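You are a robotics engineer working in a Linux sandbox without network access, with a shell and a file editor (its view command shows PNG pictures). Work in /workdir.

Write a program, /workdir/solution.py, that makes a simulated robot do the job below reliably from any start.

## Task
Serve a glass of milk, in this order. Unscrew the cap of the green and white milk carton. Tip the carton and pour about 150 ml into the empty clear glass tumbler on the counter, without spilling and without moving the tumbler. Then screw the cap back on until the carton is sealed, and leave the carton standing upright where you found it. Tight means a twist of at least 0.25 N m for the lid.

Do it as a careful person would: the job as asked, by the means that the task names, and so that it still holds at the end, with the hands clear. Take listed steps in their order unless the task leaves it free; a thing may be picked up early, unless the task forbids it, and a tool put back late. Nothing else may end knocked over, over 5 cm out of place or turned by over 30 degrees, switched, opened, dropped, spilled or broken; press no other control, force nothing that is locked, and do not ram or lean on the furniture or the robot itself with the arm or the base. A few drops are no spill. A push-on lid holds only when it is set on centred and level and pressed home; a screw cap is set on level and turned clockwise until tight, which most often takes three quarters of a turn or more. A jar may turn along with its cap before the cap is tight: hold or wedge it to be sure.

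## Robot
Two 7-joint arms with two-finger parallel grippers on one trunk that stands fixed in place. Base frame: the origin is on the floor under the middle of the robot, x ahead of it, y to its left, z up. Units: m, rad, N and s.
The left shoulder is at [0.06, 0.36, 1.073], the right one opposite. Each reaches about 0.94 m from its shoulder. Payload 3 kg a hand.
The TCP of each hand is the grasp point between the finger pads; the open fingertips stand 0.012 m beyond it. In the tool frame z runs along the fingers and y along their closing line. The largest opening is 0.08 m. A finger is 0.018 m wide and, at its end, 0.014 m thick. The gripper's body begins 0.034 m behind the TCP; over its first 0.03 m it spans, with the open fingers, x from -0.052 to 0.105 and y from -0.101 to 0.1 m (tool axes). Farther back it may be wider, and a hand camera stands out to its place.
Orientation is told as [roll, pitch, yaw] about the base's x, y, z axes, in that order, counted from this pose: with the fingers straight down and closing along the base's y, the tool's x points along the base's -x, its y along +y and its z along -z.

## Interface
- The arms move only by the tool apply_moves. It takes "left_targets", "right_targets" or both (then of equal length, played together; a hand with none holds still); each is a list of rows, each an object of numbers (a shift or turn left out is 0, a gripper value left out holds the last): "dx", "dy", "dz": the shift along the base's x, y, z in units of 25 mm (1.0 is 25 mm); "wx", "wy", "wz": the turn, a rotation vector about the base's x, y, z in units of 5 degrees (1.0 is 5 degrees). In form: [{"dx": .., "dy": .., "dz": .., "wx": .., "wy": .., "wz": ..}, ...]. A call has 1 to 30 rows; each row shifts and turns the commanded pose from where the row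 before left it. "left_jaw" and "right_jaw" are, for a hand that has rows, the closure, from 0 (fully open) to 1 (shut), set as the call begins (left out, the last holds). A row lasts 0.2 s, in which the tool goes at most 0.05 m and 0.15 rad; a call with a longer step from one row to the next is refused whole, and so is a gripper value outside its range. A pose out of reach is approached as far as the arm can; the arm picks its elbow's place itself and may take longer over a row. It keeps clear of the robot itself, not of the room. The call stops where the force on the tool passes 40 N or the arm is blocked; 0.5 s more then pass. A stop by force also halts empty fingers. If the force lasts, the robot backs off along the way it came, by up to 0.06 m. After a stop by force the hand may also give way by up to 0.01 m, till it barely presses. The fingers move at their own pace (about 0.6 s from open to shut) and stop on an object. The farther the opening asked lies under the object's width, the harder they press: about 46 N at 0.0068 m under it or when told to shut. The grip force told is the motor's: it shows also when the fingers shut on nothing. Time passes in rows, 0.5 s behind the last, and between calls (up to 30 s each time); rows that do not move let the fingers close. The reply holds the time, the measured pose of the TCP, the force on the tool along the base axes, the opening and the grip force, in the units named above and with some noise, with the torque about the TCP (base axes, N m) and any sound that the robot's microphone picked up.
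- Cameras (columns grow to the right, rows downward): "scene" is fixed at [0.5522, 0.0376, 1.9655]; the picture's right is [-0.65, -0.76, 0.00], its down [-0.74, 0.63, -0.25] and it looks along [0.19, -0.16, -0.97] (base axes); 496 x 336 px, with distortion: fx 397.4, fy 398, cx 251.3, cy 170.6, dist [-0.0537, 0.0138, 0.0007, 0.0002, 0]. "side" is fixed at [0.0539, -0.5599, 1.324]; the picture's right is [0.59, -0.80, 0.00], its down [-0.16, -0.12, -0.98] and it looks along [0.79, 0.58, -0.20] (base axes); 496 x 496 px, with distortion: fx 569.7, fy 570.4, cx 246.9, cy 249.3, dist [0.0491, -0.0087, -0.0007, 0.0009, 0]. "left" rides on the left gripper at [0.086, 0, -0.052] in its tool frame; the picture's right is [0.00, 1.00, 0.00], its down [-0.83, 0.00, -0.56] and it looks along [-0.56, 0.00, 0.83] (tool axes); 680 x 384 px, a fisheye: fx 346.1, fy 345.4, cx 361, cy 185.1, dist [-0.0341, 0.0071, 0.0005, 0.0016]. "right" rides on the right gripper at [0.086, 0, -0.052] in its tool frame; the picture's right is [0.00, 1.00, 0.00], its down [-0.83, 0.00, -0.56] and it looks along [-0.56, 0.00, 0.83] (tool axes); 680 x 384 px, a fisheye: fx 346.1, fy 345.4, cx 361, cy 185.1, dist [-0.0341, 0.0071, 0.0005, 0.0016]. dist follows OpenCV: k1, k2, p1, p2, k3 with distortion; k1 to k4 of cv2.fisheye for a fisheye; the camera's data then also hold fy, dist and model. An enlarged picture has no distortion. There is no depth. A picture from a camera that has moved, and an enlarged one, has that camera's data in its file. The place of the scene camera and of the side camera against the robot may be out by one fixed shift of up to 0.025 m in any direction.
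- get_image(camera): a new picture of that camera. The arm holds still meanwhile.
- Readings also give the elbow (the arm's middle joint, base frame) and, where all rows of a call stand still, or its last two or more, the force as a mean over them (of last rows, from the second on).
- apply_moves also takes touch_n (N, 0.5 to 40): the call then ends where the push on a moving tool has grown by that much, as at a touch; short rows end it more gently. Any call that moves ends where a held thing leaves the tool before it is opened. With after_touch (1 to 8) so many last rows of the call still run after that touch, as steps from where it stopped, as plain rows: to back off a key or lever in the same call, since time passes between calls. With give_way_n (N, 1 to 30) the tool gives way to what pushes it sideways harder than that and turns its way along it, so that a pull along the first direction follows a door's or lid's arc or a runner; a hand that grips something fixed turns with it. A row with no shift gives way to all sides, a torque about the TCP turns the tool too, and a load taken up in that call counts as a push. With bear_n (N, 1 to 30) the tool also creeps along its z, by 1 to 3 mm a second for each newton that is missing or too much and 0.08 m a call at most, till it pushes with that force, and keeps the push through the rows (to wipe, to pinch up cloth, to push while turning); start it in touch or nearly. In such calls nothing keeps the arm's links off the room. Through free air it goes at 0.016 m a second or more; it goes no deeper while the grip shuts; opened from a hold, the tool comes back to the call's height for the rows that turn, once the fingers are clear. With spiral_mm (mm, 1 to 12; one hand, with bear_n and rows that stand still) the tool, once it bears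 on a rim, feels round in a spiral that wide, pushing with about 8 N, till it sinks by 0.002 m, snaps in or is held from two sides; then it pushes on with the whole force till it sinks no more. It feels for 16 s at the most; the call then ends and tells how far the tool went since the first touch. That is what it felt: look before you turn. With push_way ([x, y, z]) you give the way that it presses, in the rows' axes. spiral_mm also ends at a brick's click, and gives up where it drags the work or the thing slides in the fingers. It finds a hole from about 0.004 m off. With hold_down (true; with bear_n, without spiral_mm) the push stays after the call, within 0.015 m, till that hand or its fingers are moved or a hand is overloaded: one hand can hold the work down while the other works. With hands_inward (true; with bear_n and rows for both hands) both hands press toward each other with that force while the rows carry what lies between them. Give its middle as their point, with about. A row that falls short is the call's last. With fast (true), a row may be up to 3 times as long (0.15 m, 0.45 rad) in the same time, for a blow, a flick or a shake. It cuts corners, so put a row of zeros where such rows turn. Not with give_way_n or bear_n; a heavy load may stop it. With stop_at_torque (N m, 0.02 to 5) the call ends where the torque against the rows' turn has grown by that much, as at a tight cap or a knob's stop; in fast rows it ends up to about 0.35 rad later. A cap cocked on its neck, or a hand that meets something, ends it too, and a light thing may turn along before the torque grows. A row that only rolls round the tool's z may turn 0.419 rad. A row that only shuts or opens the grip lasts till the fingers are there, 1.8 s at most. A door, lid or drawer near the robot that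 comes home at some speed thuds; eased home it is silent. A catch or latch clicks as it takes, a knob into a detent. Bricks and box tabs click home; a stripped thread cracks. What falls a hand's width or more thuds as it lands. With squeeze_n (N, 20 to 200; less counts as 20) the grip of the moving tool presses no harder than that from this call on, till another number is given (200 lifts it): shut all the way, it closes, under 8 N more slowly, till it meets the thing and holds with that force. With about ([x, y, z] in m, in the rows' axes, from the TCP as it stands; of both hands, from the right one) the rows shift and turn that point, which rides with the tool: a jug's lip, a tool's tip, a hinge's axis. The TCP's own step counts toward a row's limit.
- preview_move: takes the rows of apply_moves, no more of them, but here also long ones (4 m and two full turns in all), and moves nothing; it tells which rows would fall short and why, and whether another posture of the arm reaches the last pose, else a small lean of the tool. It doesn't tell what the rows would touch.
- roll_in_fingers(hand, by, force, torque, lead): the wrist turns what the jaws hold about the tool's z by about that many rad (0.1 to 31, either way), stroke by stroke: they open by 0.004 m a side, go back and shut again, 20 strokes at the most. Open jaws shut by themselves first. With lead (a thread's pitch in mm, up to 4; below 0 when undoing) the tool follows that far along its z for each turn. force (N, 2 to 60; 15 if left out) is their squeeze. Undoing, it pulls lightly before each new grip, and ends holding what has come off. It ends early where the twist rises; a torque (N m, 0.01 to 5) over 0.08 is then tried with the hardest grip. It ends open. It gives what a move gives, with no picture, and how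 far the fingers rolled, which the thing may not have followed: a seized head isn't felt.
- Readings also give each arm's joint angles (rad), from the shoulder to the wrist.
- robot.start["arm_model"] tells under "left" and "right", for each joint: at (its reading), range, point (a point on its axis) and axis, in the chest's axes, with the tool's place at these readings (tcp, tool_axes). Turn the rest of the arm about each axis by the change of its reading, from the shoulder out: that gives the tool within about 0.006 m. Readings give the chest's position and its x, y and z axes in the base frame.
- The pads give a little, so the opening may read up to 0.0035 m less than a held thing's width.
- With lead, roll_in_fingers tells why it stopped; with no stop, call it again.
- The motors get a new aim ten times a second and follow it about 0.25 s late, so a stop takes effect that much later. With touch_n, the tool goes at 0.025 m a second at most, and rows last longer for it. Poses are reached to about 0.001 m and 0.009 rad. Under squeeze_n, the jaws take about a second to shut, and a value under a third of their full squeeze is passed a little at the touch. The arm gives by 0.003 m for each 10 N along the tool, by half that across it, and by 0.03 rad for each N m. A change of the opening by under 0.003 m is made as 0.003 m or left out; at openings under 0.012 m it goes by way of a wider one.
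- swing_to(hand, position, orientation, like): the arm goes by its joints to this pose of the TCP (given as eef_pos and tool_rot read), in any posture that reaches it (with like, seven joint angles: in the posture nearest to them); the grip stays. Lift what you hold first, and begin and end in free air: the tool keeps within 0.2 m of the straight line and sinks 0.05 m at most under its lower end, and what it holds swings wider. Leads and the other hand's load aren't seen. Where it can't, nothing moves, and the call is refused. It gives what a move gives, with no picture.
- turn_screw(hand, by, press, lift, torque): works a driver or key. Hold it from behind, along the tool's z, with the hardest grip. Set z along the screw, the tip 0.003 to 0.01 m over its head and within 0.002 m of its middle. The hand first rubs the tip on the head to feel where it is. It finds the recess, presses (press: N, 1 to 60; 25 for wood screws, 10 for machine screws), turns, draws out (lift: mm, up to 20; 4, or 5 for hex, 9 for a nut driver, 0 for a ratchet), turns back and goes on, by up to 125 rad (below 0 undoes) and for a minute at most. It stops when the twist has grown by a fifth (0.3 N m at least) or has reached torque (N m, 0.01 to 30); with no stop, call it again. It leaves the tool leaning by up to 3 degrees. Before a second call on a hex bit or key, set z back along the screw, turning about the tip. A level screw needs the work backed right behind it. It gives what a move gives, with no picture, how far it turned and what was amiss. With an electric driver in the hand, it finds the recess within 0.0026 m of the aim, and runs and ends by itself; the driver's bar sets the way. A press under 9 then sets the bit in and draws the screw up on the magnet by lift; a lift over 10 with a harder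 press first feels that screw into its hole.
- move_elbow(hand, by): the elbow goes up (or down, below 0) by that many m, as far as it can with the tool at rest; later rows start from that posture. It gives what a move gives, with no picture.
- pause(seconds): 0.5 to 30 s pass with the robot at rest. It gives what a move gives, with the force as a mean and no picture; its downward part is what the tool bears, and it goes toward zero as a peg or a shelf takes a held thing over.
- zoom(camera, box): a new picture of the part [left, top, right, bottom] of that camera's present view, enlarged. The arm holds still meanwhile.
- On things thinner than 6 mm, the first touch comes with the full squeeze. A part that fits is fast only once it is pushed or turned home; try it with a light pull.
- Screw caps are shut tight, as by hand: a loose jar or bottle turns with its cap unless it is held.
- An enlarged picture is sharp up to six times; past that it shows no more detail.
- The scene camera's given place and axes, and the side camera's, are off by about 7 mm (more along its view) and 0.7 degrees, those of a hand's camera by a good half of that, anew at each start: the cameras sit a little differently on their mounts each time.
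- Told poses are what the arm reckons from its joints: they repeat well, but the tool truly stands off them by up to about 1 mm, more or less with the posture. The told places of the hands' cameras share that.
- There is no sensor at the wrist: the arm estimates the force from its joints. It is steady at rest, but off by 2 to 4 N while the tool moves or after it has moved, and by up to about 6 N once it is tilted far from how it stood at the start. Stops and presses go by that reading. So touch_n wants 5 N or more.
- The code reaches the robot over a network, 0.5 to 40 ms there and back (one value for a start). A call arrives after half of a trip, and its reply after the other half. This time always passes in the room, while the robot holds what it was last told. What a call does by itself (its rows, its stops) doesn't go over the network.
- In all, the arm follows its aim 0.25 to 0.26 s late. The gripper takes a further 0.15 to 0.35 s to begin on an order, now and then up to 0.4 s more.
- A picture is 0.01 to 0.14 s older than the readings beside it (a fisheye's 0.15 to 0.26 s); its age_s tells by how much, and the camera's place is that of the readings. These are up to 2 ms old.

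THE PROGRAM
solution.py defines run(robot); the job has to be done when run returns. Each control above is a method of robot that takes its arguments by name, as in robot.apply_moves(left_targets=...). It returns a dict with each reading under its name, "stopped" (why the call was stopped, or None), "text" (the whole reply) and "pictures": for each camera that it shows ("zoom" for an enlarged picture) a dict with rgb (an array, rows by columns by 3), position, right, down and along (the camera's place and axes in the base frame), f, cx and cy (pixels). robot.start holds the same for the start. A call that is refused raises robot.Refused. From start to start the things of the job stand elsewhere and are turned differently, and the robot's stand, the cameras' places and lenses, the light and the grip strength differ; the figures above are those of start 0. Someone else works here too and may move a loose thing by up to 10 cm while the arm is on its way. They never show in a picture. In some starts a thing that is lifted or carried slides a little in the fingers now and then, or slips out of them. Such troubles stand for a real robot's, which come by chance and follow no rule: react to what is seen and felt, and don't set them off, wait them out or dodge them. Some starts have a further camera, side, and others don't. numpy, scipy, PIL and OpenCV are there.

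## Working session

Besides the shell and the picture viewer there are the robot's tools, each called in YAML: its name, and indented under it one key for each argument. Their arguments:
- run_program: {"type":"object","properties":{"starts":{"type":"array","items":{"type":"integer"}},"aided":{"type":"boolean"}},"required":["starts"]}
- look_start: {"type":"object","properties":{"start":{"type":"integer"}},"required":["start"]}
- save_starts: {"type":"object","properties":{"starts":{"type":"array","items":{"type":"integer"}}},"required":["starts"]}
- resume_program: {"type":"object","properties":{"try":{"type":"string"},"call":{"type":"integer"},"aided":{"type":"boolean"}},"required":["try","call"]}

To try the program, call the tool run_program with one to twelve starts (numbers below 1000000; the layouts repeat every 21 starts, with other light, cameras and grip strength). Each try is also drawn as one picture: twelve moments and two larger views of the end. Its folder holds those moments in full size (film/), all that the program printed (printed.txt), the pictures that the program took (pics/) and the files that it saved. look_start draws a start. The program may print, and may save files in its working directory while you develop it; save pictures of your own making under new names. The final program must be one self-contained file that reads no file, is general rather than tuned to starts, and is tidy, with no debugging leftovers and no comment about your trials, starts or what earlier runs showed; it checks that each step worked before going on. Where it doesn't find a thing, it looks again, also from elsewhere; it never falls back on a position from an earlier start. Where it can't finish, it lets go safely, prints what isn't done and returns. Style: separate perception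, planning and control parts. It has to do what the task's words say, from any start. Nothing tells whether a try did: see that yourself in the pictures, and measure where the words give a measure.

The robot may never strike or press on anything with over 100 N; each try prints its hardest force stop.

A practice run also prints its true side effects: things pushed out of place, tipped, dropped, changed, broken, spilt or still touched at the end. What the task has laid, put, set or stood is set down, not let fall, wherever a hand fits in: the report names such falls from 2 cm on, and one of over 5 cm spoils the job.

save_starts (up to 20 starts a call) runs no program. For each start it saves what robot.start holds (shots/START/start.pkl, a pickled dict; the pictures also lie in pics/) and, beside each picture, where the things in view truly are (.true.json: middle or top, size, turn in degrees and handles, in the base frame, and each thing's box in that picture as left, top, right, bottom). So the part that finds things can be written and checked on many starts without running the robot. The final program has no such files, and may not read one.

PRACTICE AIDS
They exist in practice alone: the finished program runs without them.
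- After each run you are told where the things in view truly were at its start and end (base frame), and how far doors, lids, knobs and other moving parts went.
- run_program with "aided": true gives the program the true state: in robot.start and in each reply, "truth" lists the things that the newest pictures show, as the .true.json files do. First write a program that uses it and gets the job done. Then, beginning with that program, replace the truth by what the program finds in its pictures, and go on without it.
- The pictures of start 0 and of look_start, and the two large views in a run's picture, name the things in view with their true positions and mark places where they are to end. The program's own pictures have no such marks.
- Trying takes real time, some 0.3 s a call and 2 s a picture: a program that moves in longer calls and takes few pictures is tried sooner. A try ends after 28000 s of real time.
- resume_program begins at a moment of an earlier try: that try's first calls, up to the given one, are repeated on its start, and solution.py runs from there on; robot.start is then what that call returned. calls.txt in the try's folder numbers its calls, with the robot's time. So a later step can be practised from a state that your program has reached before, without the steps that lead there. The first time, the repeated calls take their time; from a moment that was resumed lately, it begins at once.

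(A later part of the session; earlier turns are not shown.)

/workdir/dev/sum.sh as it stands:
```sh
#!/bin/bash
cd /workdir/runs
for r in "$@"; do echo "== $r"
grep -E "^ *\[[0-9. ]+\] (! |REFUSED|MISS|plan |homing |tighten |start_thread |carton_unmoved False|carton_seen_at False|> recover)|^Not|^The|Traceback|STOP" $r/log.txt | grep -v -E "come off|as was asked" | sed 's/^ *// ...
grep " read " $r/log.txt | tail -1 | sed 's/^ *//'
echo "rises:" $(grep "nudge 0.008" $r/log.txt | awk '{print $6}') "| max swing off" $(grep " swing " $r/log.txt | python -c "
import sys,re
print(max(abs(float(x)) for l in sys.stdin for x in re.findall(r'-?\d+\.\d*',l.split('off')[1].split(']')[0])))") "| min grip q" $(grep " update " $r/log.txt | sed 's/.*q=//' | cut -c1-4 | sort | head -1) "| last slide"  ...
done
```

run_program:
  starts: [200,201,202,203,204,205,206,207,208,209,210,212]

```text
start 200: the program ran to its end; ended at 319 s after 218 calls; force stops 0; side effects: none; picture: runs/037_start200/film.png
truly, at the start (base frame, m): milk carton middle [0.778, 0.069, 1.016], turned -56.0 degrees; tumbler middle [0.774, -0.247, 0.946], turned -137.0 degrees; lid middle [0.778, 0.069, 1.131], turned -56.0 degrees
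truly, at the end (base frame, m): milk carton middle [0.777, 0.069, 1.016], turned -57.0 degrees; tumbler middle [0.774, -0.247, 0.946], turned -137.0 degrees
truly, parts that move: microwave door turns from 0 (shut) to 100 (open) degrees: 0 at the start, 0 to 0 on the way, 0 at the end; microwave power dial turns from 0 (shut) to 180 (open) degrees: 180 at the start, 180 to 180 on the way, 180 at the end; microwave timer dial turns from 0 (shut) to 300 (open) degrees: 0 at the start, 0 to 0 on the way, 0 at the end; microwave turntable turns from 0 (shut) to 90 (open) degrees: 0 at the start, 0 to 0 on the way, 0 at the end

start 201: the program ran to its end; ended at 511 s after 316 calls; force stops 0; side effects: none; picture: runs/037_start201/film.png
truly, at the start (base frame, m): milk carton middle [0.855, 0.026, 1.016], turned -46.0 degrees; tumbler middle [0.833, -0.139, 0.946], turned -20.0 degrees; lid middle [0.855, 0.026, 1.131], turned -46.0 degrees; microwave power dial middle [0.9, -0.404, 1.094], turned to 180.0 degrees (shut 0.0, open 180.0)
truly, at the end (base frame, m): milk carton middle [0.855, 0.026, 1.016], turned -46.0 degrees; tumbler middle [0.833, -0.139, 0.946], turned -20.0 degrees
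truly, parts that move: microwave power dial turns from 0 (shut) to 180 (open) degrees: 180 at the start, 180 to 180 on the way, 180 at the end; microwave door turns from 0 (shut) to 100 (open) degrees: 0 at the start, 0 to 0 on the way, 0 at the end; microwave timer dial turns from 0 (shut) to 300 (open) degrees: 0 at the start, 0 to 0 on the way, 0 at the end; microwave turntable turns from 0 (shut) to 90 (open) degrees: 0 at the start, 0 to 0 on the way, 0 at the end

start 202: the program ran to its end; ended at 312 s after 216 calls; force stops 0; side effects: none; picture: runs/037_start202/film.png
truly, at the start (base frame, m): milk carton middle [0.76, 0.071, 1.016], turned 41.0 degrees; tumbler middle [0.694, -0.189, 0.946], turned -87.0 degrees; lid middle [0.76, 0.071, 1.131], turned 41.0 degrees; microwave power dial middle [0.85, -0.404, 1.094], turned to 180.0 degrees (shut 0.0, open 180.0); microwave door middle [0.878, -0.174, 1.041], turned to 0.0 degrees (shut 0.0, open 100.0); microwave timer dial middle [0.85, -0.404, 0.997], turned to 0.0 degrees (shut 0.0, open 300.0)
truly, at the end (base frame, m): milk carton middle [0.761, 0.073, 1.016], turned 41.0 degrees; tumbler middle [0.694, -0.189, 0.946], turned -87.0 degrees
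truly, parts that move: microwave power dial turns from 0 (shut) to 180 (open) degrees: 180 at the start, 180 to 180 on the way, 180 at the end; microwave door turns from 0 (shut) to 100 (open) degrees: 0 at the start, 0 to 0 on the way, 0 at the end; microwave timer dial turns from 0 (shut) to 300 (open) degrees: 0 at the start, 0 to 0 on the way, 0 at the end; microwave turntable turns from 0 (shut) to 90 (open) degrees: 0 at the start, 0 to 0 on the way, 0 at the end

start 203: the program ran to its end; ended at 523 s after 345 calls; force stops 0; side effects: none; picture: runs/037_start203/film.png
truly, at the start (base frame, m): milk carton middle [0.91, 0.067, 1.016], turned -59.0 degrees; tumbler middle [0.873, -0.103, 0.946], turned 155.0 degrees; lid middle [0.91, 0.067, 1.131], turned -59.0 degrees
truly, at the end (base frame, m): milk carton middle [0.904, 0.068, 1.016], turned -60.0 degrees; tumbler middle [0.873, -0.103, 0.946], turned 155.0 degrees
truly, parts that move: microwave door turns from 0 (shut) to 100 (open) degrees: 0 at the start, 0 to 0 on the way, 0 at the end; microwave power dial turns from 0 (shut) to 180 (open) degrees: 180 at the start, 180 to 180 on the way, 180 at the end; microwave timer dial turns from 0 (shut) to 300 (open) degrees: 0 at the start, 0 to 0 on the way, 0 at the end; microwave turntable turns from 0 (shut) to 90 (open) degrees: 0 at the start, 0 to 0 on the way, 0 at the end

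start 204: the program ran to its end; ended at 423 s after 283 calls; force stops 0; side effects: none; picture: runs/037_start204/film.png
truly, at the start (base frame, m): milk carton middle [0.8, 0.104, 1.016], turned 129.0 degrees; tumbler middle [0.733, -0.114, 0.946], turned 118.0 degrees; lid middle [0.8, 0.104, 1.131], turned 129.0 degrees; microwave door middle [0.878, -0.174, 1.041], turned to 0.0 degrees (shut 0.0, open 100.0); microwave power dial middle [0.85, -0.403, 1.094], turned to 180.0 degrees (shut 0.0, open 180.0)
truly, at the end (base frame, m): milk carton middle [0.798, 0.1, 1.016], turned 129.0 degrees; tumbler middle [0.733, -0.114, 0.946], turned 118.0 degrees
truly, parts that move: microwave door turns from 0 (shut) to 100 (open) degrees: 0 at the start, 0 to 0 on the way, 0 at the end; microwave power dial turns from 0 (shut) to 180 (open) degrees: 180 at the start, 180 to 180 on the way, 180 at the end; microwave timer dial turns from 0 (shut) to 300 (open) degrees: 0 at the start, 0 to 0 on the way, 0 at the end; microwave turntable turns from 0 (shut) to 90 (open) degrees: 0 at the start, 0 to 0 on the way, 0 at the end

start 205: the program ran to its end; ended at 324 s after 229 calls; force stops 0; side effects: none; picture: runs/037_start205/film.png
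truly, at the start (base frame, m): milk carton middle [0.705, 0.04, 1.016], turned -96.0 degrees; tumbler middle [0.748, -0.17, 0.946], turned 108.0 degrees; lid middle [0.705, 0.04, 1.131], turned -96.0 degrees
truly, at the end (base frame, m): milk carton middle [0.702, 0.039, 1.016], turned -96.0 degrees; tumbler middle [0.748, -0.17, 0.946], turned 108.0 degrees
truly, parts that move: microwave door turns from 0 (shut) to 100 (open) degrees: 0 at the start, 0 to 0 on the way, 0 at the end; microwave power dial turns from 0 (shut) to 180 (open) degrees: 180 at the start, 180 to 180 on the way, 180 at the end; microwave timer dial turns from 0 (shut) to 300 (open) degrees: 0 at the start, 0 to 0 on the way, 0 at the end; microwave turntable turns from 0 (shut) to 90 (open) degrees: 0 at the start, 0 to 0 on the way, 0 at the end

start 206: the program ran to its end; ended at 322 s after 221 calls; force stops 0; side effects: none; picture: runs/037_start206/film.png
truly, at the start (base frame, m): milk carton middle [0.779, -0.017, 1.016], turned -98.0 degrees; tumbler middle [0.806, -0.287, 0.946], turned 8.0 degrees; lid middle [0.779, -0.017, 1.131], turned -98.0 degrees
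truly, at the end (base frame, m): milk carton middle [0.779, -0.019, 1.016], turned -98.0 degrees; tumbler middle [0.806, -0.287, 0.946], turned 8.0 degrees
truly, parts that move: microwave door turns from 0 (shut) to 100 (open) degrees: 0 at the start, 0 to 0 on the way, 0 at the end; microwave power dial turns from 0 (shut) to 180 (open) degrees: 180 at the start, 180 to 180 on the way, 180 at the end; microwave timer dial turns from 0 (shut) to 300 (open) degrees: 0 at the start, 0 to 0 on the way, 0 at the end; microwave turntable turns from 0 (shut) to 90 (open) degrees: 0 at the start, 0 to 0 on the way, 0 at the end

start 207: the program ran to its end; ended at 497 s after 331 calls; force stops 0; side effects: none; picture: runs/037_start207/film.png
truly, at the start (base frame, m): milk carton middle [0.784, 0.005, 1.016], turned 30.0 degrees; tumbler middle [0.797, -0.135, 0.946], turned 43.0 degrees; microwave power dial middle [0.9, -0.403, 1.094], turned to 180.0 degrees (shut 0.0, open 180.0); lid middle [0.784, 0.005, 1.131], turned 30.0 degrees; microwave timer dial middle [0.9, -0.403, 0.997], turned to 0.0 degrees (shut 0.0, open 300.0); microwave door middle [0.928, -0.174, 1.041], turned to 0.0 degrees (shut 0.0, open 100.0)
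truly, at the end (base frame, m): milk carton middle [0.785, 0.003, 1.016], turned 30.0 degrees; tumbler middle [0.797, -0.135, 0.946], turned 43.0 degrees
truly, parts that move: microwave power dial turns from 0 (shut) to 180 (open) degrees: 180 at the start, 180 to 180 on the way, 180 at the end; microwave timer dial turns from 0 (shut) to 300 (open) degrees: 0 at the start, 0 to 0 on the way, 0 at the end; microwave door turns from 0 (shut) to 100 (open) degrees: 0 at the start, 0 to 0 on the way, 0 at the end; microwave turntable turns from 0 (shut) to 90 (open) degrees: 0 at the start, 0 to 0 on the way, 0 at the end

start 208: the program ran to its end; ended at 316 s after 210 calls; force stops 0; side effects: none; picture: runs/037_start208/film.png
truly, at the start (base frame, m): milk carton middle [0.796, 0.08, 1.016], turned 147.0 degrees; tumbler middle [0.754, -0.062, 0.946], turned 174.0 degrees; lid middle [0.796, 0.08, 1.131], turned 147.0 degrees
truly, at the end (base frame, m): milk carton middle [0.796, 0.081, 1.016], turned 148.0 degrees; tumbler middle [0.754, -0.062, 0.946], turned 174.0 degrees
truly, parts that move: microwave door turns from 0 (shut) to 100 (open) degrees: 0 at the start, 0 to 0 on the way, 0 at the end; microwave power dial turns from 0 (shut) to 180 (open) degrees: 180 at the start, 180 to 180 on the way, 180 at the end; microwave timer dial turns from 0 (shut) to 300 (open) degrees: 0 at the start, 0 to 0 on the way, 0 at the end; microwave turntable turns from 0 (shut) to 90 (open) degrees: 0 at the start, 0 to 0 on the way, 0 at the end

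start 209: the program ran to its end; ended at 355 s after 235 calls; force stops 0; side effects: none; picture: runs/037_start209/film.png
truly, at the start (base frame, m): milk carton middle [0.781, 0.103, 1.016], turned 84.0 degrees; tumbler middle [0.808, -0.237, 0.946], turned -113.0 degrees; lid middle [0.781, 0.103, 1.131], turned 84.0 degrees; microwave power dial middle [0.9, -0.354, 1.094], turned to 180.0 degrees (shut 0.0, open 180.0)
truly, at the end (base frame, m): milk carton middle [0.781, 0.102, 1.016], turned 84.0 degrees; tumbler middle [0.808, -0.237, 0.946], turned -113.0 degrees
truly, parts that move: microwave power dial turns from 0 (shut) to 180 (open) degrees: 180 at the start, 180 to 180 on the way, 180 at the end; microwave door turns from 0 (shut) to 100 (open) degrees: 0 at the start, 0 to 0 on the way, 0 at the end; microwave timer dial turns from 0 (shut) to 300 (open) degrees: 0 at the start, 0 to 0 on the way, 0 at the end; microwave turntable turns from 0 (shut) to 90 (open) degrees: 0 at the start, 0 to 0 on the way, 0 at the end

start 210: the program ran to its end; ended at 336 s after 218 calls; force stops 0; side effects: none; picture: runs/037_start210/film.png
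truly, at the start (base frame, m): milk carton middle [0.795, 0.083, 1.016], turned -10.0 degrees; tumbler middle [0.811, -0.273, 0.946], turned 152.0 degrees; lid middle [0.795, 0.083, 1.131], turned -10.0 degrees
truly, at the end (base frame, m): milk carton middle [0.796, 0.084, 1.016], turned -10.0 degrees; tumbler middle [0.811, -0.273, 0.946], turned 152.0 degrees
truly, parts that move: microwave door turns from 0 (shut) to 100 (open) degrees: 0 at the start, 0 to 0 on the way, 0 at the end; microwave power dial turns from 0 (shut) to 180 (open) degrees: 180 at the start, 180 to 180 on the way, 180 at the end; microwave timer dial turns from 0 (shut) to 300 (open) degrees: 0 at the start, 0 to 0 on the way, 0 at the end; microwave turntable turns from 0 (shut) to 90 (open) degrees: 0 at the start, 0 to 0 on the way, 0 at the end

start 212: the program ran to its end; ended at 317 s after 225 calls; force stops 0; side effects: none; picture: runs/037_start212/film.png
truly, at the start (base frame, m): milk carton middle [0.743, -0.019, 1.016], turned 15.0 degrees; tumbler middle [0.779, -0.161, 0.946], turned -161.0 degrees; lid middle [0.743, -0.019, 1.131], turned 15.0 degrees
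truly, at the end (base frame, m): milk carton middle [0.744, -0.019, 1.016], turned 15.0 degrees; tumbler middle [0.779, -0.161, 0.946], turned -161.0 degrees
truly, parts that move: microwave door turns from 0 (shut) to 100 (open) degrees: 0 at the start, 0 to 0 on the way, 0 at the end; microwave power dial turns from 0 (shut) to 180 (open) degrees: 180 at the start, 180 to 180 on the way, 180 at the end; microwave timer dial turns from 0 (shut) to 300 (open) degrees: 0 at the start, 0 to 0 on the way, 0 at the end; microwave turntable turns from 0 (shut) to 90 (open) degrees: 0 at the start, 0 to 0 on the way, 0 at the end
```

```bash
cd /workdir/runs; ../dev/sum.sh 037_*; ls 037_start207 037_start207/film; cat 037_start207/printed.txt | head
```

```text
== 037_start200
[27 51.5] plan left cost 0.78 neck 0.093 yaw 33 end [ 0.58   -0.02    1.06    0.5824] cap_yaw 0.58 move False (5.0s)
[172 267.0] start_thread True  
[203 296.4] tighten 280 deg 
[136 207.3] read 144 ml q=0.73 tilt 55.7 age 0.205 Fz -5.3 
rises: 4.2 | max swing off 0.0417 | min grip q 0.93 | last slide 0.97 [-0.8 0.5] -2.1
== 037_start201
[27 51.2] plan left cost 2.11 neck 0.093 yaw -45 end [ 0.7696  0.0044  1.06   -1.0708] cap_yaw 0.00 move True (21.9s)
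[80 163.7] plan left cost 1.08 neck 0.093 yaw 28 end [ 0.58  -0.02   1.06   0.496] cap_yaw 0.58 move False (7.8s)
[220 370.4] start_thread True  
[249 397.9] tighten 268 deg 
[291 470.2] homing left cost 2.20 neck 0.093 yaw -61 end [ 0.8528  0.0288  1.06   -0.7911] cap_yaw 0.00 move True 
[184 311.9] read 151 ml q=0.78 tilt 52.7 age 0.246 Fz -4.6 
rises: 2.7 | max swing off 0.0907 | min grip q 0.87 | last slide 0.96 [0. 0.] 0.0
== 037_start202
[27 51.0] plan left cost 0.91 neck 0.093 yaw 41 end [ 0.58  -0.02   1.06   0.717] cap_yaw 0.58 move False (3.4s)
[168 257.8] start_thread True  
[201 288.2] tighten 292 deg 
[132 199.4] read 154 ml q=0.70 tilt 54.0 age 0.209 Fz -7.0 
rises: 3.4 | max swing off 0.0152 | min grip q 0.93 | last slide 0.93 [-0.2 0.1] 0.7
== 037_start203
[27 50.8] plan left cost 3.72 neck 0.093 yaw 31 end [0.58   0.06   1.06   0.5346] cap_yaw 0.68 move False (5.3s)
[40 83.7] ! carry Slipped('what the left hand held has slipped')
[40 83.7] ! move_carton Slipped('what the left hand held has slipped')
[40 83.7] ! open_carton Slipped('what the left hand held has slipped')
[40 83.7] > recover
[82 155.3] plan left cost 3.54 neck 0.093 yaw 30 end [0.58   0.06   1.06   0.5314] cap_yaw 0.68 move False (3.7s)
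[95 182.6] ! carry Slipped('what the left hand held has slipped')
[95 182.6] ! move_carton Slipped('what the left hand held has slipped')
[95 182.6] ! open_carton Slipped('what the left hand held has slipped')
[95 182.6] > recover
[139 253.2] plan left cost 3.23 neck 0.093 yaw 30 end [0.58   0.06   1.06   0.5303] cap_yaw 0.68 move False (4.0s)
[297 466.1] start_thread True  
[330 497.3] tighten 292 deg 
[261 405.2] read 153 ml q=0.77 tilt 60.1 age 0.186 Fz -1.4 
rises: 3.2 | max swing off 0.0343 | min grip q 0.24 | last slide 1.00 [-0.3 0.1] -0.4
== 037_start204
[27 52.1] plan left cost 2.80 neck 0.093 yaw 39 end [ 0.58   -0.02    1.06    0.1757] cap_yaw 0.58 move False (6.6s)
[40 85.4] ! carry Slipped('what the left hand held has slipped')
[40 85.4] ! move_carton Slipped('what the left hand held has slipped')
[40 85.4] ! open_carton Slipped('what the left hand held has slipped')
[40 85.4] > recover
[84 158.6] plan left cost 2.61 neck 0.093 yaw 39 end [ 0.58   -0.02    1.06    0.1754] cap_yaw 0.58 move False (5.9s)
[237 369.5] start_thread True  
[268 399.8] tighten 280 deg 
[201 311.9] read 151 ml q=0.73 tilt 59.0 age 0.199 Fz -4.1 
rises: 4.5 | max swing off 0.0368 | min grip q 0.31 | last slide 0.98 [-0.3 0.1] 0.3
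== 037_start205
[27 51.4] plan left cost 0.69 neck 0.093 yaw -6 end [0.58   0.06   1.06   0.3888] cap_yaw 0.00 move False (7.8s)
[183 272.0] start_thread True  
[214 301.7] tighten 276 deg 
[147 213.2] read 156 ml q=0.75 tilt 59.3 age 0.226 Fz -1.6 
rises: 3.2 | max swing off 0.0564 | min grip q 0.93 | last slide 0.99 [-0.4 1.7] -1.2
== 037_start206
[27 50.7] plan left cost 2.76 neck 0.093 yaw -8 end [ 0.58   -0.1     1.06   -0.1393] cap_yaw 0.46 move False (15.1s)
[178 271.7] start_thread True  
[206 298.3] tighten 264 deg 
[142 214.4] read 153 ml q=0.70 tilt 57.7 age 0.19 Fz -6.2 
rises: 2.2 | max swing off 0.0229 | min grip q 0.97 | last slide 0.97 [-0.3 0.4] 0.2
== 037_start207
[27 50.9] plan left cost 0.90 neck 0.093 yaw 30 end [0.58   0.06   1.06   0.5212] cap_yaw 0.68 move False (5.9s)
[41 85.0] MISS left [-0.7 -1.7  4.8] [0.7601 0.0527 1.06   0.5212 1.5708 3.1416] [ 0.71   0.597 -0.106  1.627 -1.801  1.197 -0.838]
[42 85.0] ! carry Slipped('what the left hand held has slipped')
[42 85.0] ! move_carton Slipped('what the left hand held has slipped')
[42 85.0] ! open_carton Slipped('what the left hand held has slipped')
[42 85.0] > recover
[84 154.6] plan left cost 0.71 neck 0.093 yaw 14 end [ 0.58   -0.02    1.06    0.7418] cap_yaw 0.58 move False (3.0s)
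[233 361.0] start_thread True  
[264 390.2] tighten 276 deg 
[306 460.5] homing left cost 0.32 neck 0.093 yaw 14 end [0.7801 0.0027 1.06   0.5212] cap_yaw 0.00 move True (0.3s)
[197 301.8] read 149 ml q=0.78 tilt 56.9 age 0.247 Fz -6.8 
rises: 3.8 | max swing off 0.0433 | min grip q 0.18 | last slide 0.99 [0. 0.1] 0.0
== 037_start208
[27 51.8] plan right cost 1.19 neck 0.093 yaw -32 end [ 0.58    0.02    1.06   -0.5641] cap_yaw -0.58 move False (9.2s)
[165 263.7] start_thread True  
[194 291.1] tighten 268 deg 
[129 203.4] read 151 ml q=0.63 tilt 52.7 age 0.248 Fz -9.0 
rises: 3.3 | max swing off 0.0234 | min grip q 0.98 | last slide 0.98 [-0.5 0.1] 0.1
== 037_start209
[27 51.2] plan right cost 1.66 neck 0.093 yaw -6 end [ 0.58    0.02    1.06   -0.6082] cap_yaw -0.58 move False (9.4s)
[187 299.7] start_thread True  
[220 331.8] tighten 288 deg 
[141 212.3] read 156 ml q=0.58 tilt 57.7 age 0.193 Fz -1.7 
rises: 7.2 7.3 3.8 | max swing off 0.0226 | min grip q 0.76 | last slide 0.99 [-0.2 0.4] -0.3
== 037_start210
[27 51.2] plan right cost 1.38 neck 0.093 yaw -10 end [ 0.58   -0.06    1.06   -0.1763] cap_yaw -0.68 move False (12.5s)
[166 278.5] start_thread True  
[203 312.2] tighten 332 deg 
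[128 210.8] read 151 ml q=0.56 tilt 52.9 age 0.256 Fz -4.9 
rises: 3.4 | max swing off 0.0432 | min grip q 0.91 | last slide 0.99 [-1.8 1.2] -7.3
== 037_start212
[27 51.4] plan left cost 0.68 neck 0.093 yaw 15 end [ 0.58  -0.02   1.06   0.264] cap_yaw 0.58 move False (6.7s)
[176 262.9] start_thread True  
[210 294.3] tighten 300 deg 
[140 204.3] read 147 ml q=0.74 tilt 57.3 age 0.212 Fz -3.8 
rises: 3.9 | max swing off 0.0462 | min grip q 0.95 | last slide 0.97 [-0.6 0. ] 0.4
037_start207:
calls.txt
film
film.png
log.txt
pics
printed.txt
rec.pkl
solution.py

037_start207/film:
00_0s.png
01_26s.png
02_73s.png
03_88s.png
04_108s.png
05_138s.png
06_174s.png
07_239s.png
08_297s.png
09_369s.png
10_459s.png
11_497s.png
```

View /workdir/runs/037_start207/film.png

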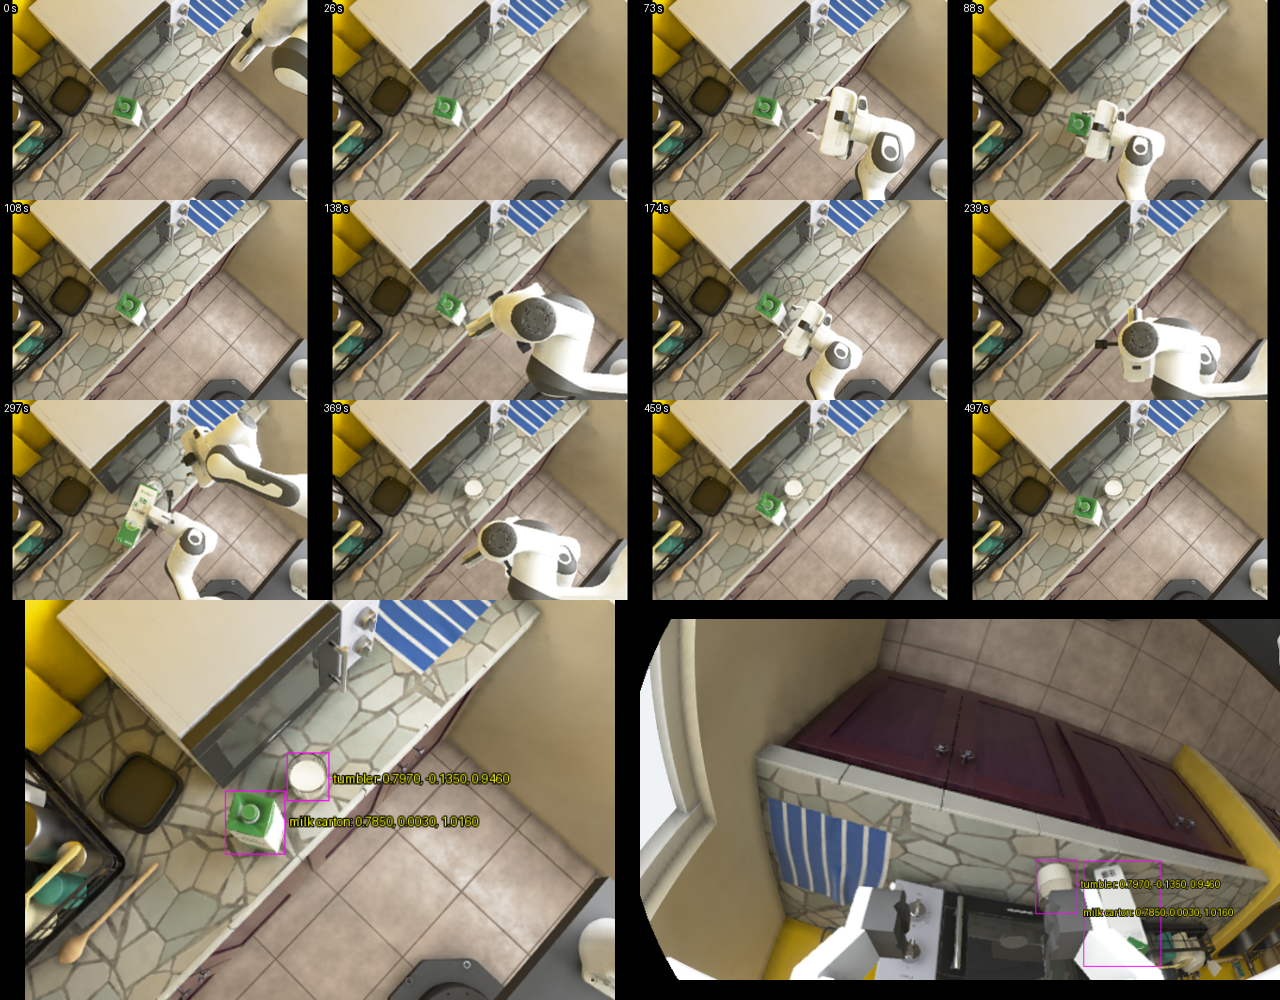

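```bash
cd /workdir/runs; for r in 037_start203 037_start204 037_start207; do echo "=== $r"; grep -n "" $r/log.txt | awk -F: '{print}' | grep -B22 -A22 "> recover" | cut -c1-220; done
```

```text
=== 037_start203
2:  [0 0.0] > move_carton
3:   [0 0.0] > survey
4:    [15 27.8] swing left off [ 0.0011 -0.0023  0.0004  0.0027  0.0012 -0.0022 -0.0011] 
5:    [27 50.8] swing right off [-0.0265  0.0032  0.0139 -0.0025  0.0134  0.0007 -0.0108] 
6:    [27 50.8] calibrate 2689 spots [ 1.6  2.1 -6.1  1.1  1.6  5.3] [ 1.6  3.2  0.7 -3.6  3.4  4. ] (10.4s)
7:    [27 50.8] find_carton [0.9101 0.0666 0.5346] q=0.59 err [nan nan]  (1.7s)
8:    [27 50.8] find_glass [ 0.8729 -0.103   0.9   ] m=3.96 err [nan nan] (1.1s)
9:    [27 50.8] find_edge 0.750 
10:   [27 50.8] plan left cost 3.72 neck 0.093 yaw 31 end [0.58   0.06   1.06   0.5346] cap_yaw 0.68 move False (5.3s)
11:   [27 50.8] > take_carton
12:    [29 73.4] swing left off [-0.013  -0.0199  0.0259 -0.0035 -0.0268  0.0186  0.0072] 
13:    [29 73.4] > reach_carton
14:     [30 73.4] carton_unmoved True  
15:     [32 75.8] carton_seen_at True  
16:     [33 75.8] carton_unmoved True  
17:     [35 77.5] carton_unmoved True  
18:    [37 81.5] shut left 0.0663 60.3 
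19:   [38 81.5] > carry
20:    [40 83.7] update q=0.24 [-0.  -5.8] -6.4  (1.5s)
21:    [40 83.7] ! carry Slipped('what the left hand held has slipped')
22:   [40 83.7] ! move_carton Slipped('what the left hand held has slipped')
23:  [40 83.7] ! open_carton Slipped('what the left hand held has slipped')
24: [40 83.7] > recover
25:  [47 91.3] > set_down
26:   [48 93.9] apply_moves STOP: stopped in row 11 (left hand): the force on the tool changed by as much as was asked; the commanded pose now l
27:   [48 93.9] lower left ends [ 0.4  0.2 21.7] F [ 1.2  0.4 -1.4] 
28:   [50 96.7] shut left 0.066 60.2 
29:   [53 100.5] carton_seen_at True  
30:   [55 105.7] swing left off [ 0.0041 -0.0023 -0.0016  0.0007 -0.0008 -0.0012  0.0029] 
31: [55 105.7] > open_carton
32:  [55 105.7] > move_carton
33:   [55 105.7] > survey
34:    [70 130.4] swing left off [-0.0239 -0.0023  0.0154  0.0027  0.0082 -0.0012 -0.0081] 
35:    [82 155.3] swing right off [-0.0145  0.0002  0.0109  0.0005  0.0034 -0.0023 -0.0068] 
36:    [82 155.3] calibrate 2586 spots [ 1.8  2.2 -7.1  0.3  1.   4.3] [ 2.1  3.  -0.1 -5.   3.6  4.2] (7.0s)
37:    [82 155.3] find_carton [0.9084 0.0661 0.5314] q=0.59 err [nan nan]  (1.0s)
38:    [82 155.3] find_glass [ 0.8726 -0.1029  0.9   ] m=4.12 err [nan nan] (0.9s)
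39:    [82 155.3] find_edge 0.750 
40:   [82 155.3] plan left cost 3.54 neck 0.093 yaw 30 end [0.58   0.06   1.06   0.5314] cap_yaw 0.68 move False (3.7s)
41:   [82 155.3] > take_carton
42:    [84 172.1] swing left off [-0.0115 -0.0249  0.0295 -0.003  -0.0343  0.0239  0.0103] 
43:    [84 172.1] > reach_carton
44:     [85 172.1] carton_unmoved True  
45:     [87 174.4] carton_seen_at True  
46:     [88 174.4] carton_unmoved True  
47:     [90 176.2] carton_unmoved True  
48:    [92 180.3] shut left 0.0663 59.8 
49:   [93 180.3] > carry
50:    [95 182.6] update q=0.66 [-19.6  -1.4] -0.6  (1.0s)
51:    [95 182.6] ! carry Slipped('what the left hand held has slipped')
52:   [95 182.6] ! move_carton Slipped('what the left hand held has slipped')
53:  [95 182.6] ! open_carton Slipped('what the left hand held has slipped')
54: [95 182.6] > recover
55:  [102 190.1] > set_down
56:   [103 191.4] apply_moves STOP: stopped in row 4 (left hand): the force on the tool changed by as much as was asked; the commanded pose now li
57:   [104 192.7] apply_moves STOP: stopped in row 4 (left hand): the force on the tool changed by as much as was asked; the commanded pose now li
58:   [105 193.6] apply_moves STOP: stopped in row 2 (left hand): the force on the tool changed by as much as was asked; the commanded pose now li
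59:   [105 193.6] lower left ends [ 0.6  1.4 45. ] F [ 0.9 -1.   0.5] 
60:   [107 196.3] shut left 0.066 59.9 
61:   [110 200.2] carton_seen_at True  
62:   [112 205.4] swing left off [-0.0029  0.0007  0.0014 -0.0013  0.0012  0.0008 -0.0031] 
63: [112 205.4] > open_carton
64:  [112 205.4] > move_carton
65:   [112 205.4] > survey
66:    [127 230.1] swing left off [-0.0009 -0.0003  0.0014 -0.0013 -0.0008 -0.0012 -0.0031] 
67:    [139 253.2] swing right off [-0.0165 -0.0018  0.0089  0.0025  0.0064 -0.0043 -0.0108] 
68:    [139 253.2] calibrate 2328 spots [ 1.8  2.8 -5.5  2.1  0.2  3.5] [ 1.9  2.7  0.8 -6.   3.7  1.3] (7.0s)
69:    [139 253.2] find_carton [0.9054 0.0684 0.5303] q=0.58 err [nan nan]  (0.9s)
70:    [139 253.2] find_glass [ 0.8729 -0.103   0.9   ] m=3.88 err [nan nan] (1.0s)
71:    [139 253.2] find_edge 0.750 
72:   [139 253.2] plan left cost 3.23 neck 0.093 yaw 30 end [0.58   0.06   1.06   0.5303] cap_yaw 0.68 move False (4.0s)
73:   [139 253.2] > take_carton
74:    [141 270.3] swing left off [-0.0108 -0.0232  0.026  -0.0064 -0.0236  0.0211  0.005 ] 
75:    [141 270.3] > reach_carton
76:     [142 270.3] carton_unmoved True  
=== 037_start204
2:  [0 0.0] > move_carton
3:   [0 0.0] > survey
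4:    [15 28.6] swing left off [-0.0185 -0.0003  0.0102  0.0011  0.0083 -0.0057 -0.0077] 
5:    [27 52.1] swing right off [-0.0099 -0.0007  0.0074 -0.0001  0.0018 -0.0006  0.0002] 
6:    [27 52.1] calibrate 1605 spots [ 2.5  1.9  1.9 -6.5  2.3  1.3] [ 1.8  3.1 -2.3 -2.5 -1.5  2.9] (9.9s)
7:    [27 52.1] find_carton [0.8011 0.1042 0.6757] q=0.60 err [nan nan]  (1.5s)
8:    [27 52.1] find_glass [ 0.7333 -0.1134  0.9   ] m=4.28 err [nan nan] (1.3s)
9:    [27 52.1] find_edge 0.650 
10:   [27 52.1] plan left cost 2.80 neck 0.093 yaw 39 end [ 0.58   -0.02    1.06    0.1757] cap_yaw 0.58 move False (6.6s)
11:   [27 52.1] > take_carton
12:    [29 75.0] swing left off [ 0.0324 -0.0001 -0.0368 -0.0002  0.0056 -0.0048  0.0002] 
13:    [29 75.0] > reach_carton
14:     [30 75.0] carton_unmoved True  
15:     [32 77.4] carton_seen_at True  
16:     [33 77.4] carton_unmoved True  
17:     [35 79.3] carton_unmoved True  
18:    [37 83.4] shut left 0.0664 58.3 
19:   [38 83.4] > carry
20:    [40 85.4] update q=0.31 [ 4.4 -1.5] 0.9  (1.3s)
21:    [40 85.4] ! carry Slipped('what the left hand held has slipped')
22:   [40 85.4] ! move_carton Slipped('what the left hand held has slipped')
23:  [40 85.4] ! open_carton Slipped('what the left hand held has slipped')
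24: [40 85.4] > recover
25:  [47 93.9] > set_down
26:   [48 95.2] apply_moves STOP: stopped in row 4 (left hand): the force on the tool changed by as much as was asked; the commanded pose now li
27:   [49 96.6] apply_moves STOP: stopped in row 4 (left hand): the force on the tool changed by as much as was asked; the commanded pose now li
28:   [50 97.9] apply_moves STOP: stopped in row 4 (left hand): the force on the tool changed by as much as was asked; the commanded pose now li
29:   [50 97.9] lower left ends [-0.1  0.2 42.4] F [ 2.3  2.1 -2.2] 
30:   [52 101.1] shut left 0.0659 58.2 
31:   [55 105.0] carton_seen_at True  
32:   [57 109.8] swing left off [-0.0125  0.0017  0.0072  0.0001  0.0053  0.0003 -0.0057] 
33: [57 109.8] > open_carton
34:  [57 109.8] > move_carton
35:   [57 109.8] > survey
36:    [72 135.0] swing left off [-0.0235  0.0027  0.0142 -0.0019  0.0103  0.0003 -0.0107] 
37:    [84 158.6] swing right off [-0.0119  0.0033  0.0054 -0.0011  0.0048  0.0014 -0.0028] 
38:    [84 158.6] calibrate 1570 spots [ 2.5  2.   1.  -6.3  1.7  2.5] [ 1.8  3.6 -1.7 -2.6 -0.7  1.7] (7.0s)
39:    [84 158.6] find_carton [0.7984 0.1006 0.6754] q=0.57 err [nan nan]  (1.3s)
40:    [84 158.6] find_glass [ 0.7332 -0.1134  0.9   ] m=3.96 err [nan nan] (1.2s)
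41:    [84 158.6] find_edge 0.652 
42:   [84 158.6] plan left cost 2.61 neck 0.093 yaw 39 end [ 0.58   -0.02    1.06    0.1754] cap_yaw 0.58 move False (5.9s)
43:   [84 158.6] > take_carton
44:    [86 177.7] swing left off [ 0.0242 -0.0008 -0.0284 -0.0004  0.0049 -0.0068  0.0016] 
45:    [86 177.7] > reach_carton
46:     [87 177.7] carton_unmoved True  
=== 037_start207
4:    [15 27.7] swing left off [-0.0229  0.0043  0.0162 -0.0021  0.0094  0.0012 -0.0054] 
5:    [27 50.9] swing right off [-0.0016 -0.003   0.0009  0.0007  0.0018 -0.0027  0.002 ] 
6:    [27 50.9] calibrate 1550 spots [ -3.3  -2.6 -10.5   5.6  -0.4  -2.5] [ 0.8  1.   2.  -4.   0.7 -2.5] (10.1s)
7:    [27 50.9] find_carton [0.7844 0.0052 0.5212] q=0.58 err [nan nan]  (1.5s)
8:    [27 50.9] find_glass [ 0.7974 -0.1348  0.9   ] m=4.54 err [nan nan] (1.2s)
9:    [27 50.9] find_edge 0.700 
10:   [27 50.9] plan left cost 0.90 neck 0.093 yaw 30 end [0.58   0.06   1.06   0.5212] cap_yaw 0.68 move False (5.9s)
11:   [27 50.9] > take_carton
12:    [29 73.1] swing left off [-0.0079  0.0018  0.0119 -0.0035  0.0011  0.0072 -0.0031] 
13:    [29 73.1] > reach_carton
14:     [30 73.1] carton_unmoved True  
15:     [32 75.2] carton_seen_at True  
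16:     [33 75.2] carton_unmoved True  
17:     [35 77.0] carton_unmoved True  
18:    [37 80.9] shut left 0.0667 51.0 
19:   [38 80.9] > carry
20:    [40 82.3] update q=0.99 [0. 0.] 0.0  
21:    [41 85.0] MISS left [-0.7 -1.7  4.8] [0.7601 0.0527 1.06   0.5212 1.5708 3.1416] [ 0.71   0.597 -0.106  1.627 -1.801  1.197 -0.838]
22:    [42 85.0] update q=0.18 [-5.5  2. ] 0.7  (1.0s)
23:    [42 85.0] ! carry Slipped('what the left hand held has slipped')
24:   [42 85.0] ! move_carton Slipped('what the left hand held has slipped')
25:  [42 85.0] ! open_carton Slipped('what the left hand held has slipped')
26: [42 85.0] > recover
27:  [49 93.1] > set_down
28:   [50 95.5] apply_moves STOP: stopped in row 9 (left hand): the force on the tool changed by as much as was asked; the commanded pose now li
29:   [50 95.5] lower left ends [ 1.2  0.3 24.9] F [ 1.2 -1.7 -5.5] 
30:   [52 98.0] shut left 0.0671 50.9 
31:   [55 101.8] carton_seen_at True  
32:   [57 106.5] swing left off [-0.0189  0.0043  0.0102 -0.0041  0.0094  0.0032 -0.0034] 
33: [57 106.5] > open_carton
34:  [57 106.5] > move_carton
35:   [57 106.5] > survey
36:    [72 131.3] swing left off [-0.0259 -0.0007  0.0172  0.0029  0.0094 -0.0058 -0.0124] 
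37:    [84 154.6] swing right off [-0.0026 -0.001   0.0019  0.0007 -0.0032 -0.0017 -0.001 ] 
38:    [84 154.6] calibrate 1444 spots [ -3.   -2.6 -11.    5.2  -1.8  -0.7] [ 1.9  0.5  0.9 -4.5 -0.5 -2.5] (6.5s)
39:    [84 154.6] find_carton [ 0.7811 -0.0093  0.2418] q=0.60 err [nan nan]  (1.0s)
40:    [84 154.6] find_glass [ 0.797  -0.1356  0.9   ] m=4.21 err [nan nan] (1.1s)
41:    [84 154.6] find_edge 0.700 
42:   [84 154.6] plan left cost 0.71 neck 0.093 yaw 14 end [ 0.58   -0.02    1.06    0.7418] cap_yaw 0.58 move False (3.0s)
43:   [84 154.6] > take_carton
44:    [86 169.9] swing left off [-0.0372 -0.0024  0.0433  0.0011 -0.0069  0.0082  0.0001] 
45:    [86 169.9] > reach_carton
46:     [87 169.9] carton_unmoved True  
47:     [89 172.1] carton_seen_at True  
48:     [90 172.1] carton_unmoved True  
```

```bash
cd /workdir; cat dev/log.py; sed -n 34,62p runs/037_start203/calls.txt | cut -c1-260
```

```text
# ---- development only
import pickle, sys, functools
np.set_printoptions(precision=4, suppress=True, linewidth=220)
_out = open("log.txt", "w"); _print = print; _stack = []; _S = [None]; _J = [None]
def print(*a):
    _print(*a, file=_out, flush=True)
    if not str(a[0]).startswith((" ", "#")): _print(*a)
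def _log(*a): print(" " * len(_stack) + f" [{_S[0].n} {_S[0].clock:.1f}]", *a)
class Spy:
    def __init__(s, robot): s._r = robot; s.start = robot.start; s.Refused = robot.Refused; s.n = 0; s.rec = []; s.truth = {}; s.clock = 0; s.said = None; s._note("start", {}, robot.start)
    def _note(s, name, kw, rep):
        t0 = time.process_time()
        for t in rep.get("truth") or []: s.truth[t["name"]] = t
        s.clock = rep.get("clock", s.clock)
        s.rec.append(dict(n=s.n, name=name, tag="/".join(_stack), kw=kw, rep={k: v for k, v in rep.items() if k != "pictures"}, pics=dict(rep.get("pictures") or {})))
    def __getattr__(s, name):
        def call(**kw):
            s.n += 1
            try: rep = getattr(s._r, name)(**kw)
            except s.Refused as e: _log("REFUSED", name, e); raise
            s._note(name, kw, rep)
            if rep.get("stopped"): _log(name, "STOP:", rep['stopped'][:110])
            for l in rep["text"].split("\n"):
                if not l.startswith(("left", "right", "chest", "clock", "stopped")) and name not in ("get_image", "zoom") and l != s.said:
                    _log(name, "text:", l[:160])
                    if l.startswith("stops so far"): s.said = l
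            return rep
        return call
def _t(name):
    t = _S[0].truth.get(name)
    return np.array(t["centre"]) if t else np.full(3, np.nan)
def _tt(name):
    t = _S[0].truth.get(name)
    return f"{name} {t['centre']} y{t['yaw']} t{t['tilt']}" if t else ""
def _mm(v): return np.round(np.asarray(v) * 1000, 1)
def _hook(owner, name, say=None, nest=False):
    f = owner[name] if isinstance(owner, dict) else getattr(owner, name)
    @functools.wraps(f)
    def g(*a, **k):
        if nest: _log(">", name); _stack.append(name)
        t0 = time.process_time()
        try: r = f(*a, **k)
        except Exception as e:
            if nest: _log("!", name, repr(e)[:150])
            raise
        finally:
            if nest: _stack.pop()
        if say:
            try: _log(name, say(r, *a, **k), f"({time.process_time() - t0:.1f}s)" if time.process_time() - t0 > 0.25 else "")
            except Exception as e: _log(name, "say failed", repr(e))
        return r
    owner.__setitem__(name, g) if isinstance(owner, dict) else setattr(owner, name, g)
_g = globals()
for _n in "survey move_carton take_carton reach_carton carry recover set_down put_back open_carton park_cap search_cap fetch_cap close_carton pour visit_glass fill_glass tip".split(): _hook(Job, _n, nest=True)
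_hook(Job, "sight_neck", lambda r, j: f"{r} carton-true err {_mm(r - _t('milk carton') - [0, 0, .117])} {_tt('lid')} {_tt('milk carton')}", True)
_hook(Job, "start_thread", lambda r, j, neck: f"{r} {_tt('lid')}", True)
_hook(Job, "tighten", lambda r, j: f"{np.degrees(r):.0f} deg", True)
_hook(_g, "calibrate", lambda r, p: f"{len(r[2])} spots {_mm(r[0]['left'])} {_mm(r[0]['right'])}")
_hook(_g, "find_carton", lambda r, v: f"{r[0]} q={r[1]:.2f} err {_mm(r[0][:2] - _t('milk carton')[:2])} {_tt('milk carton')}")
_hook(_g, "find_glass", lambda r, *a, **k: f"{r[0]} m={r[1]:.2f} err {_mm((r[0] - _t('tumbler'))[:2])}")
_hook(_g, "glass_seen_at", lambda r, *a: f"{r}")
_hook(_g, "find_edge", lambda r, *a: f"{r:.3f}")
_hook(_g, "carton_unmoved", lambda r, *a: f"{r} {_tt('milk carton') if not r else ''}")
_hook(_g, "carton_seen_at", lambda r, *a: f"{r} {_tt('milk carton')}")
_hook(_g, "find_rim", lambda r, v, g: f"{_mm(r[0] - g)} q={r[1]:.2f}")
_hook(_g, "find_spout", lambda r, v, g, c: f"{_mm(r[0] - g)} q={r[1]:.2f}")
_hook(_g, "find_cap", lambda r, v, g, c: f"{r} off {None if r is None else _mm((r - g)[:2])} {_tt('lid')}")
_hook(GripWatch, "update", lambda r, w, p: f"q={r:.2f} {_mm(w.slide[:2])} {np.degrees(w.slide[2]):.1f} {_tt('milk carton')}")
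_hook(LevelGauge, "read", lambda r, w, p, most: f"{r[0]:.0f} ml q={r[1]:.2f} tilt {np.degrees(abs(_J[0].holder.aim[5] - np.pi)):.1f} age {p.get('age_s')} Fz {_J[0].holder.read('contact_force')[2]}")
for _n in ("plan", "homing"): _hook(Planner, _n, lambda r, *a, **k: r and f"{r.holder} cost {r.cost:.2f} neck {r.neck[0]:.3f} yaw {np.degrees(r.reach[0, 3]):.0f} end {r.carry[-1, :4]} cap_yaw {r.cap_yaw:.2f} move {r.leave is not None}")
_hook(Hand, "lower", lambda r, h, goal, beyond=0: f"{h.name} ends {_mm(h.read('eef_pos') - goal[:3])} F {h.read('contact_force')}")
_hook(Hand, "nudge", lambda r, h, up: f"{up} -> {r * 1000:.1f} {_tt('lid')} {_tt('milk carton')}")
_hook(Hand, "swing", lambda r, h, pose, q: f"{h.name} off {h.read('joint angles') - q}")
_hook(Hand, "shut", lambda r, h: f"{h.name} {h.read('width')} {h.read('finger_force')}")
_move = Hand.move
def _moved(h, steps, **k):
    r = _move(h, steps, **k)
    if _stack and _stack[-1] in ("start_thread", "tighten"):
        j = _J[0]; _log("   z", h.read("eef_pos"), round(np.degrees(h.read("tool_rot")[2])), h.read("contact_force"), "Mz", h.read("moment")[2], "| A", j.holder.read("contact_force")[2], j.holder.read("moment")[2], k)
    return r
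Hand.move = _moved
_glide = Hand.glide
def _glided(h, goal, **k):
    r = _glide(h, goal, **k)
    e = h.read("eef_pos") - goal[:3]
    if not r and not h.slide.any() and np.linalg.norm(e) > 0.004: _log("MISS", h.name, _mm(e), goal, h.read("joint angles"))
    return r
Hand.glide = _glided
def run(robot):
    spy = _S[0] = Spy(robot)
    try:
        _J[0] = Job(spy); _J[0].serve()
    except Exception:
        import traceback; print(traceback.format_exc())
    finally:
        for r in spy.rec: r["pics"] = {c: dict(p, rgb=cv2.imencode(".png", np.ascontiguousarray(p["rgb"]))[1]) for c, p in r["pics"].items()}
        pickle.dump(spy.rec, open("rec.pkl", "wb")); _log("end")
34 77.5 s apply_moves
35 77.5 s get_image
36 79.9 s apply_moves
37 81.5 s apply_moves
38 81.5 s get_image
39 83.7 s apply_moves
40 83.7 s get_image
41 86.5 s apply_moves
42 87.2 s apply_moves
43 88.1 s apply_moves
44 89.2 s apply_moves
45 89.9 s apply_moves
46 90.6 s apply_moves
47 91.3 s apply_moves
48 93.9 s apply_moves
49 95.1 s apply_moves
50 96.7 s apply_moves
51 97.8 s apply_moves
52 100.5 s apply_moves
53 100.5 s get_image
54 102.4 s apply_moves
55 105.7 s swing_to
56 106.4 s apply_moves
57 107.3 s apply_moves
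58 107.3 s get_image
59 109.6 s apply_moves
60 109.6 s get_image
61 111.5 s apply_moves
62 111.5 s get_image
```

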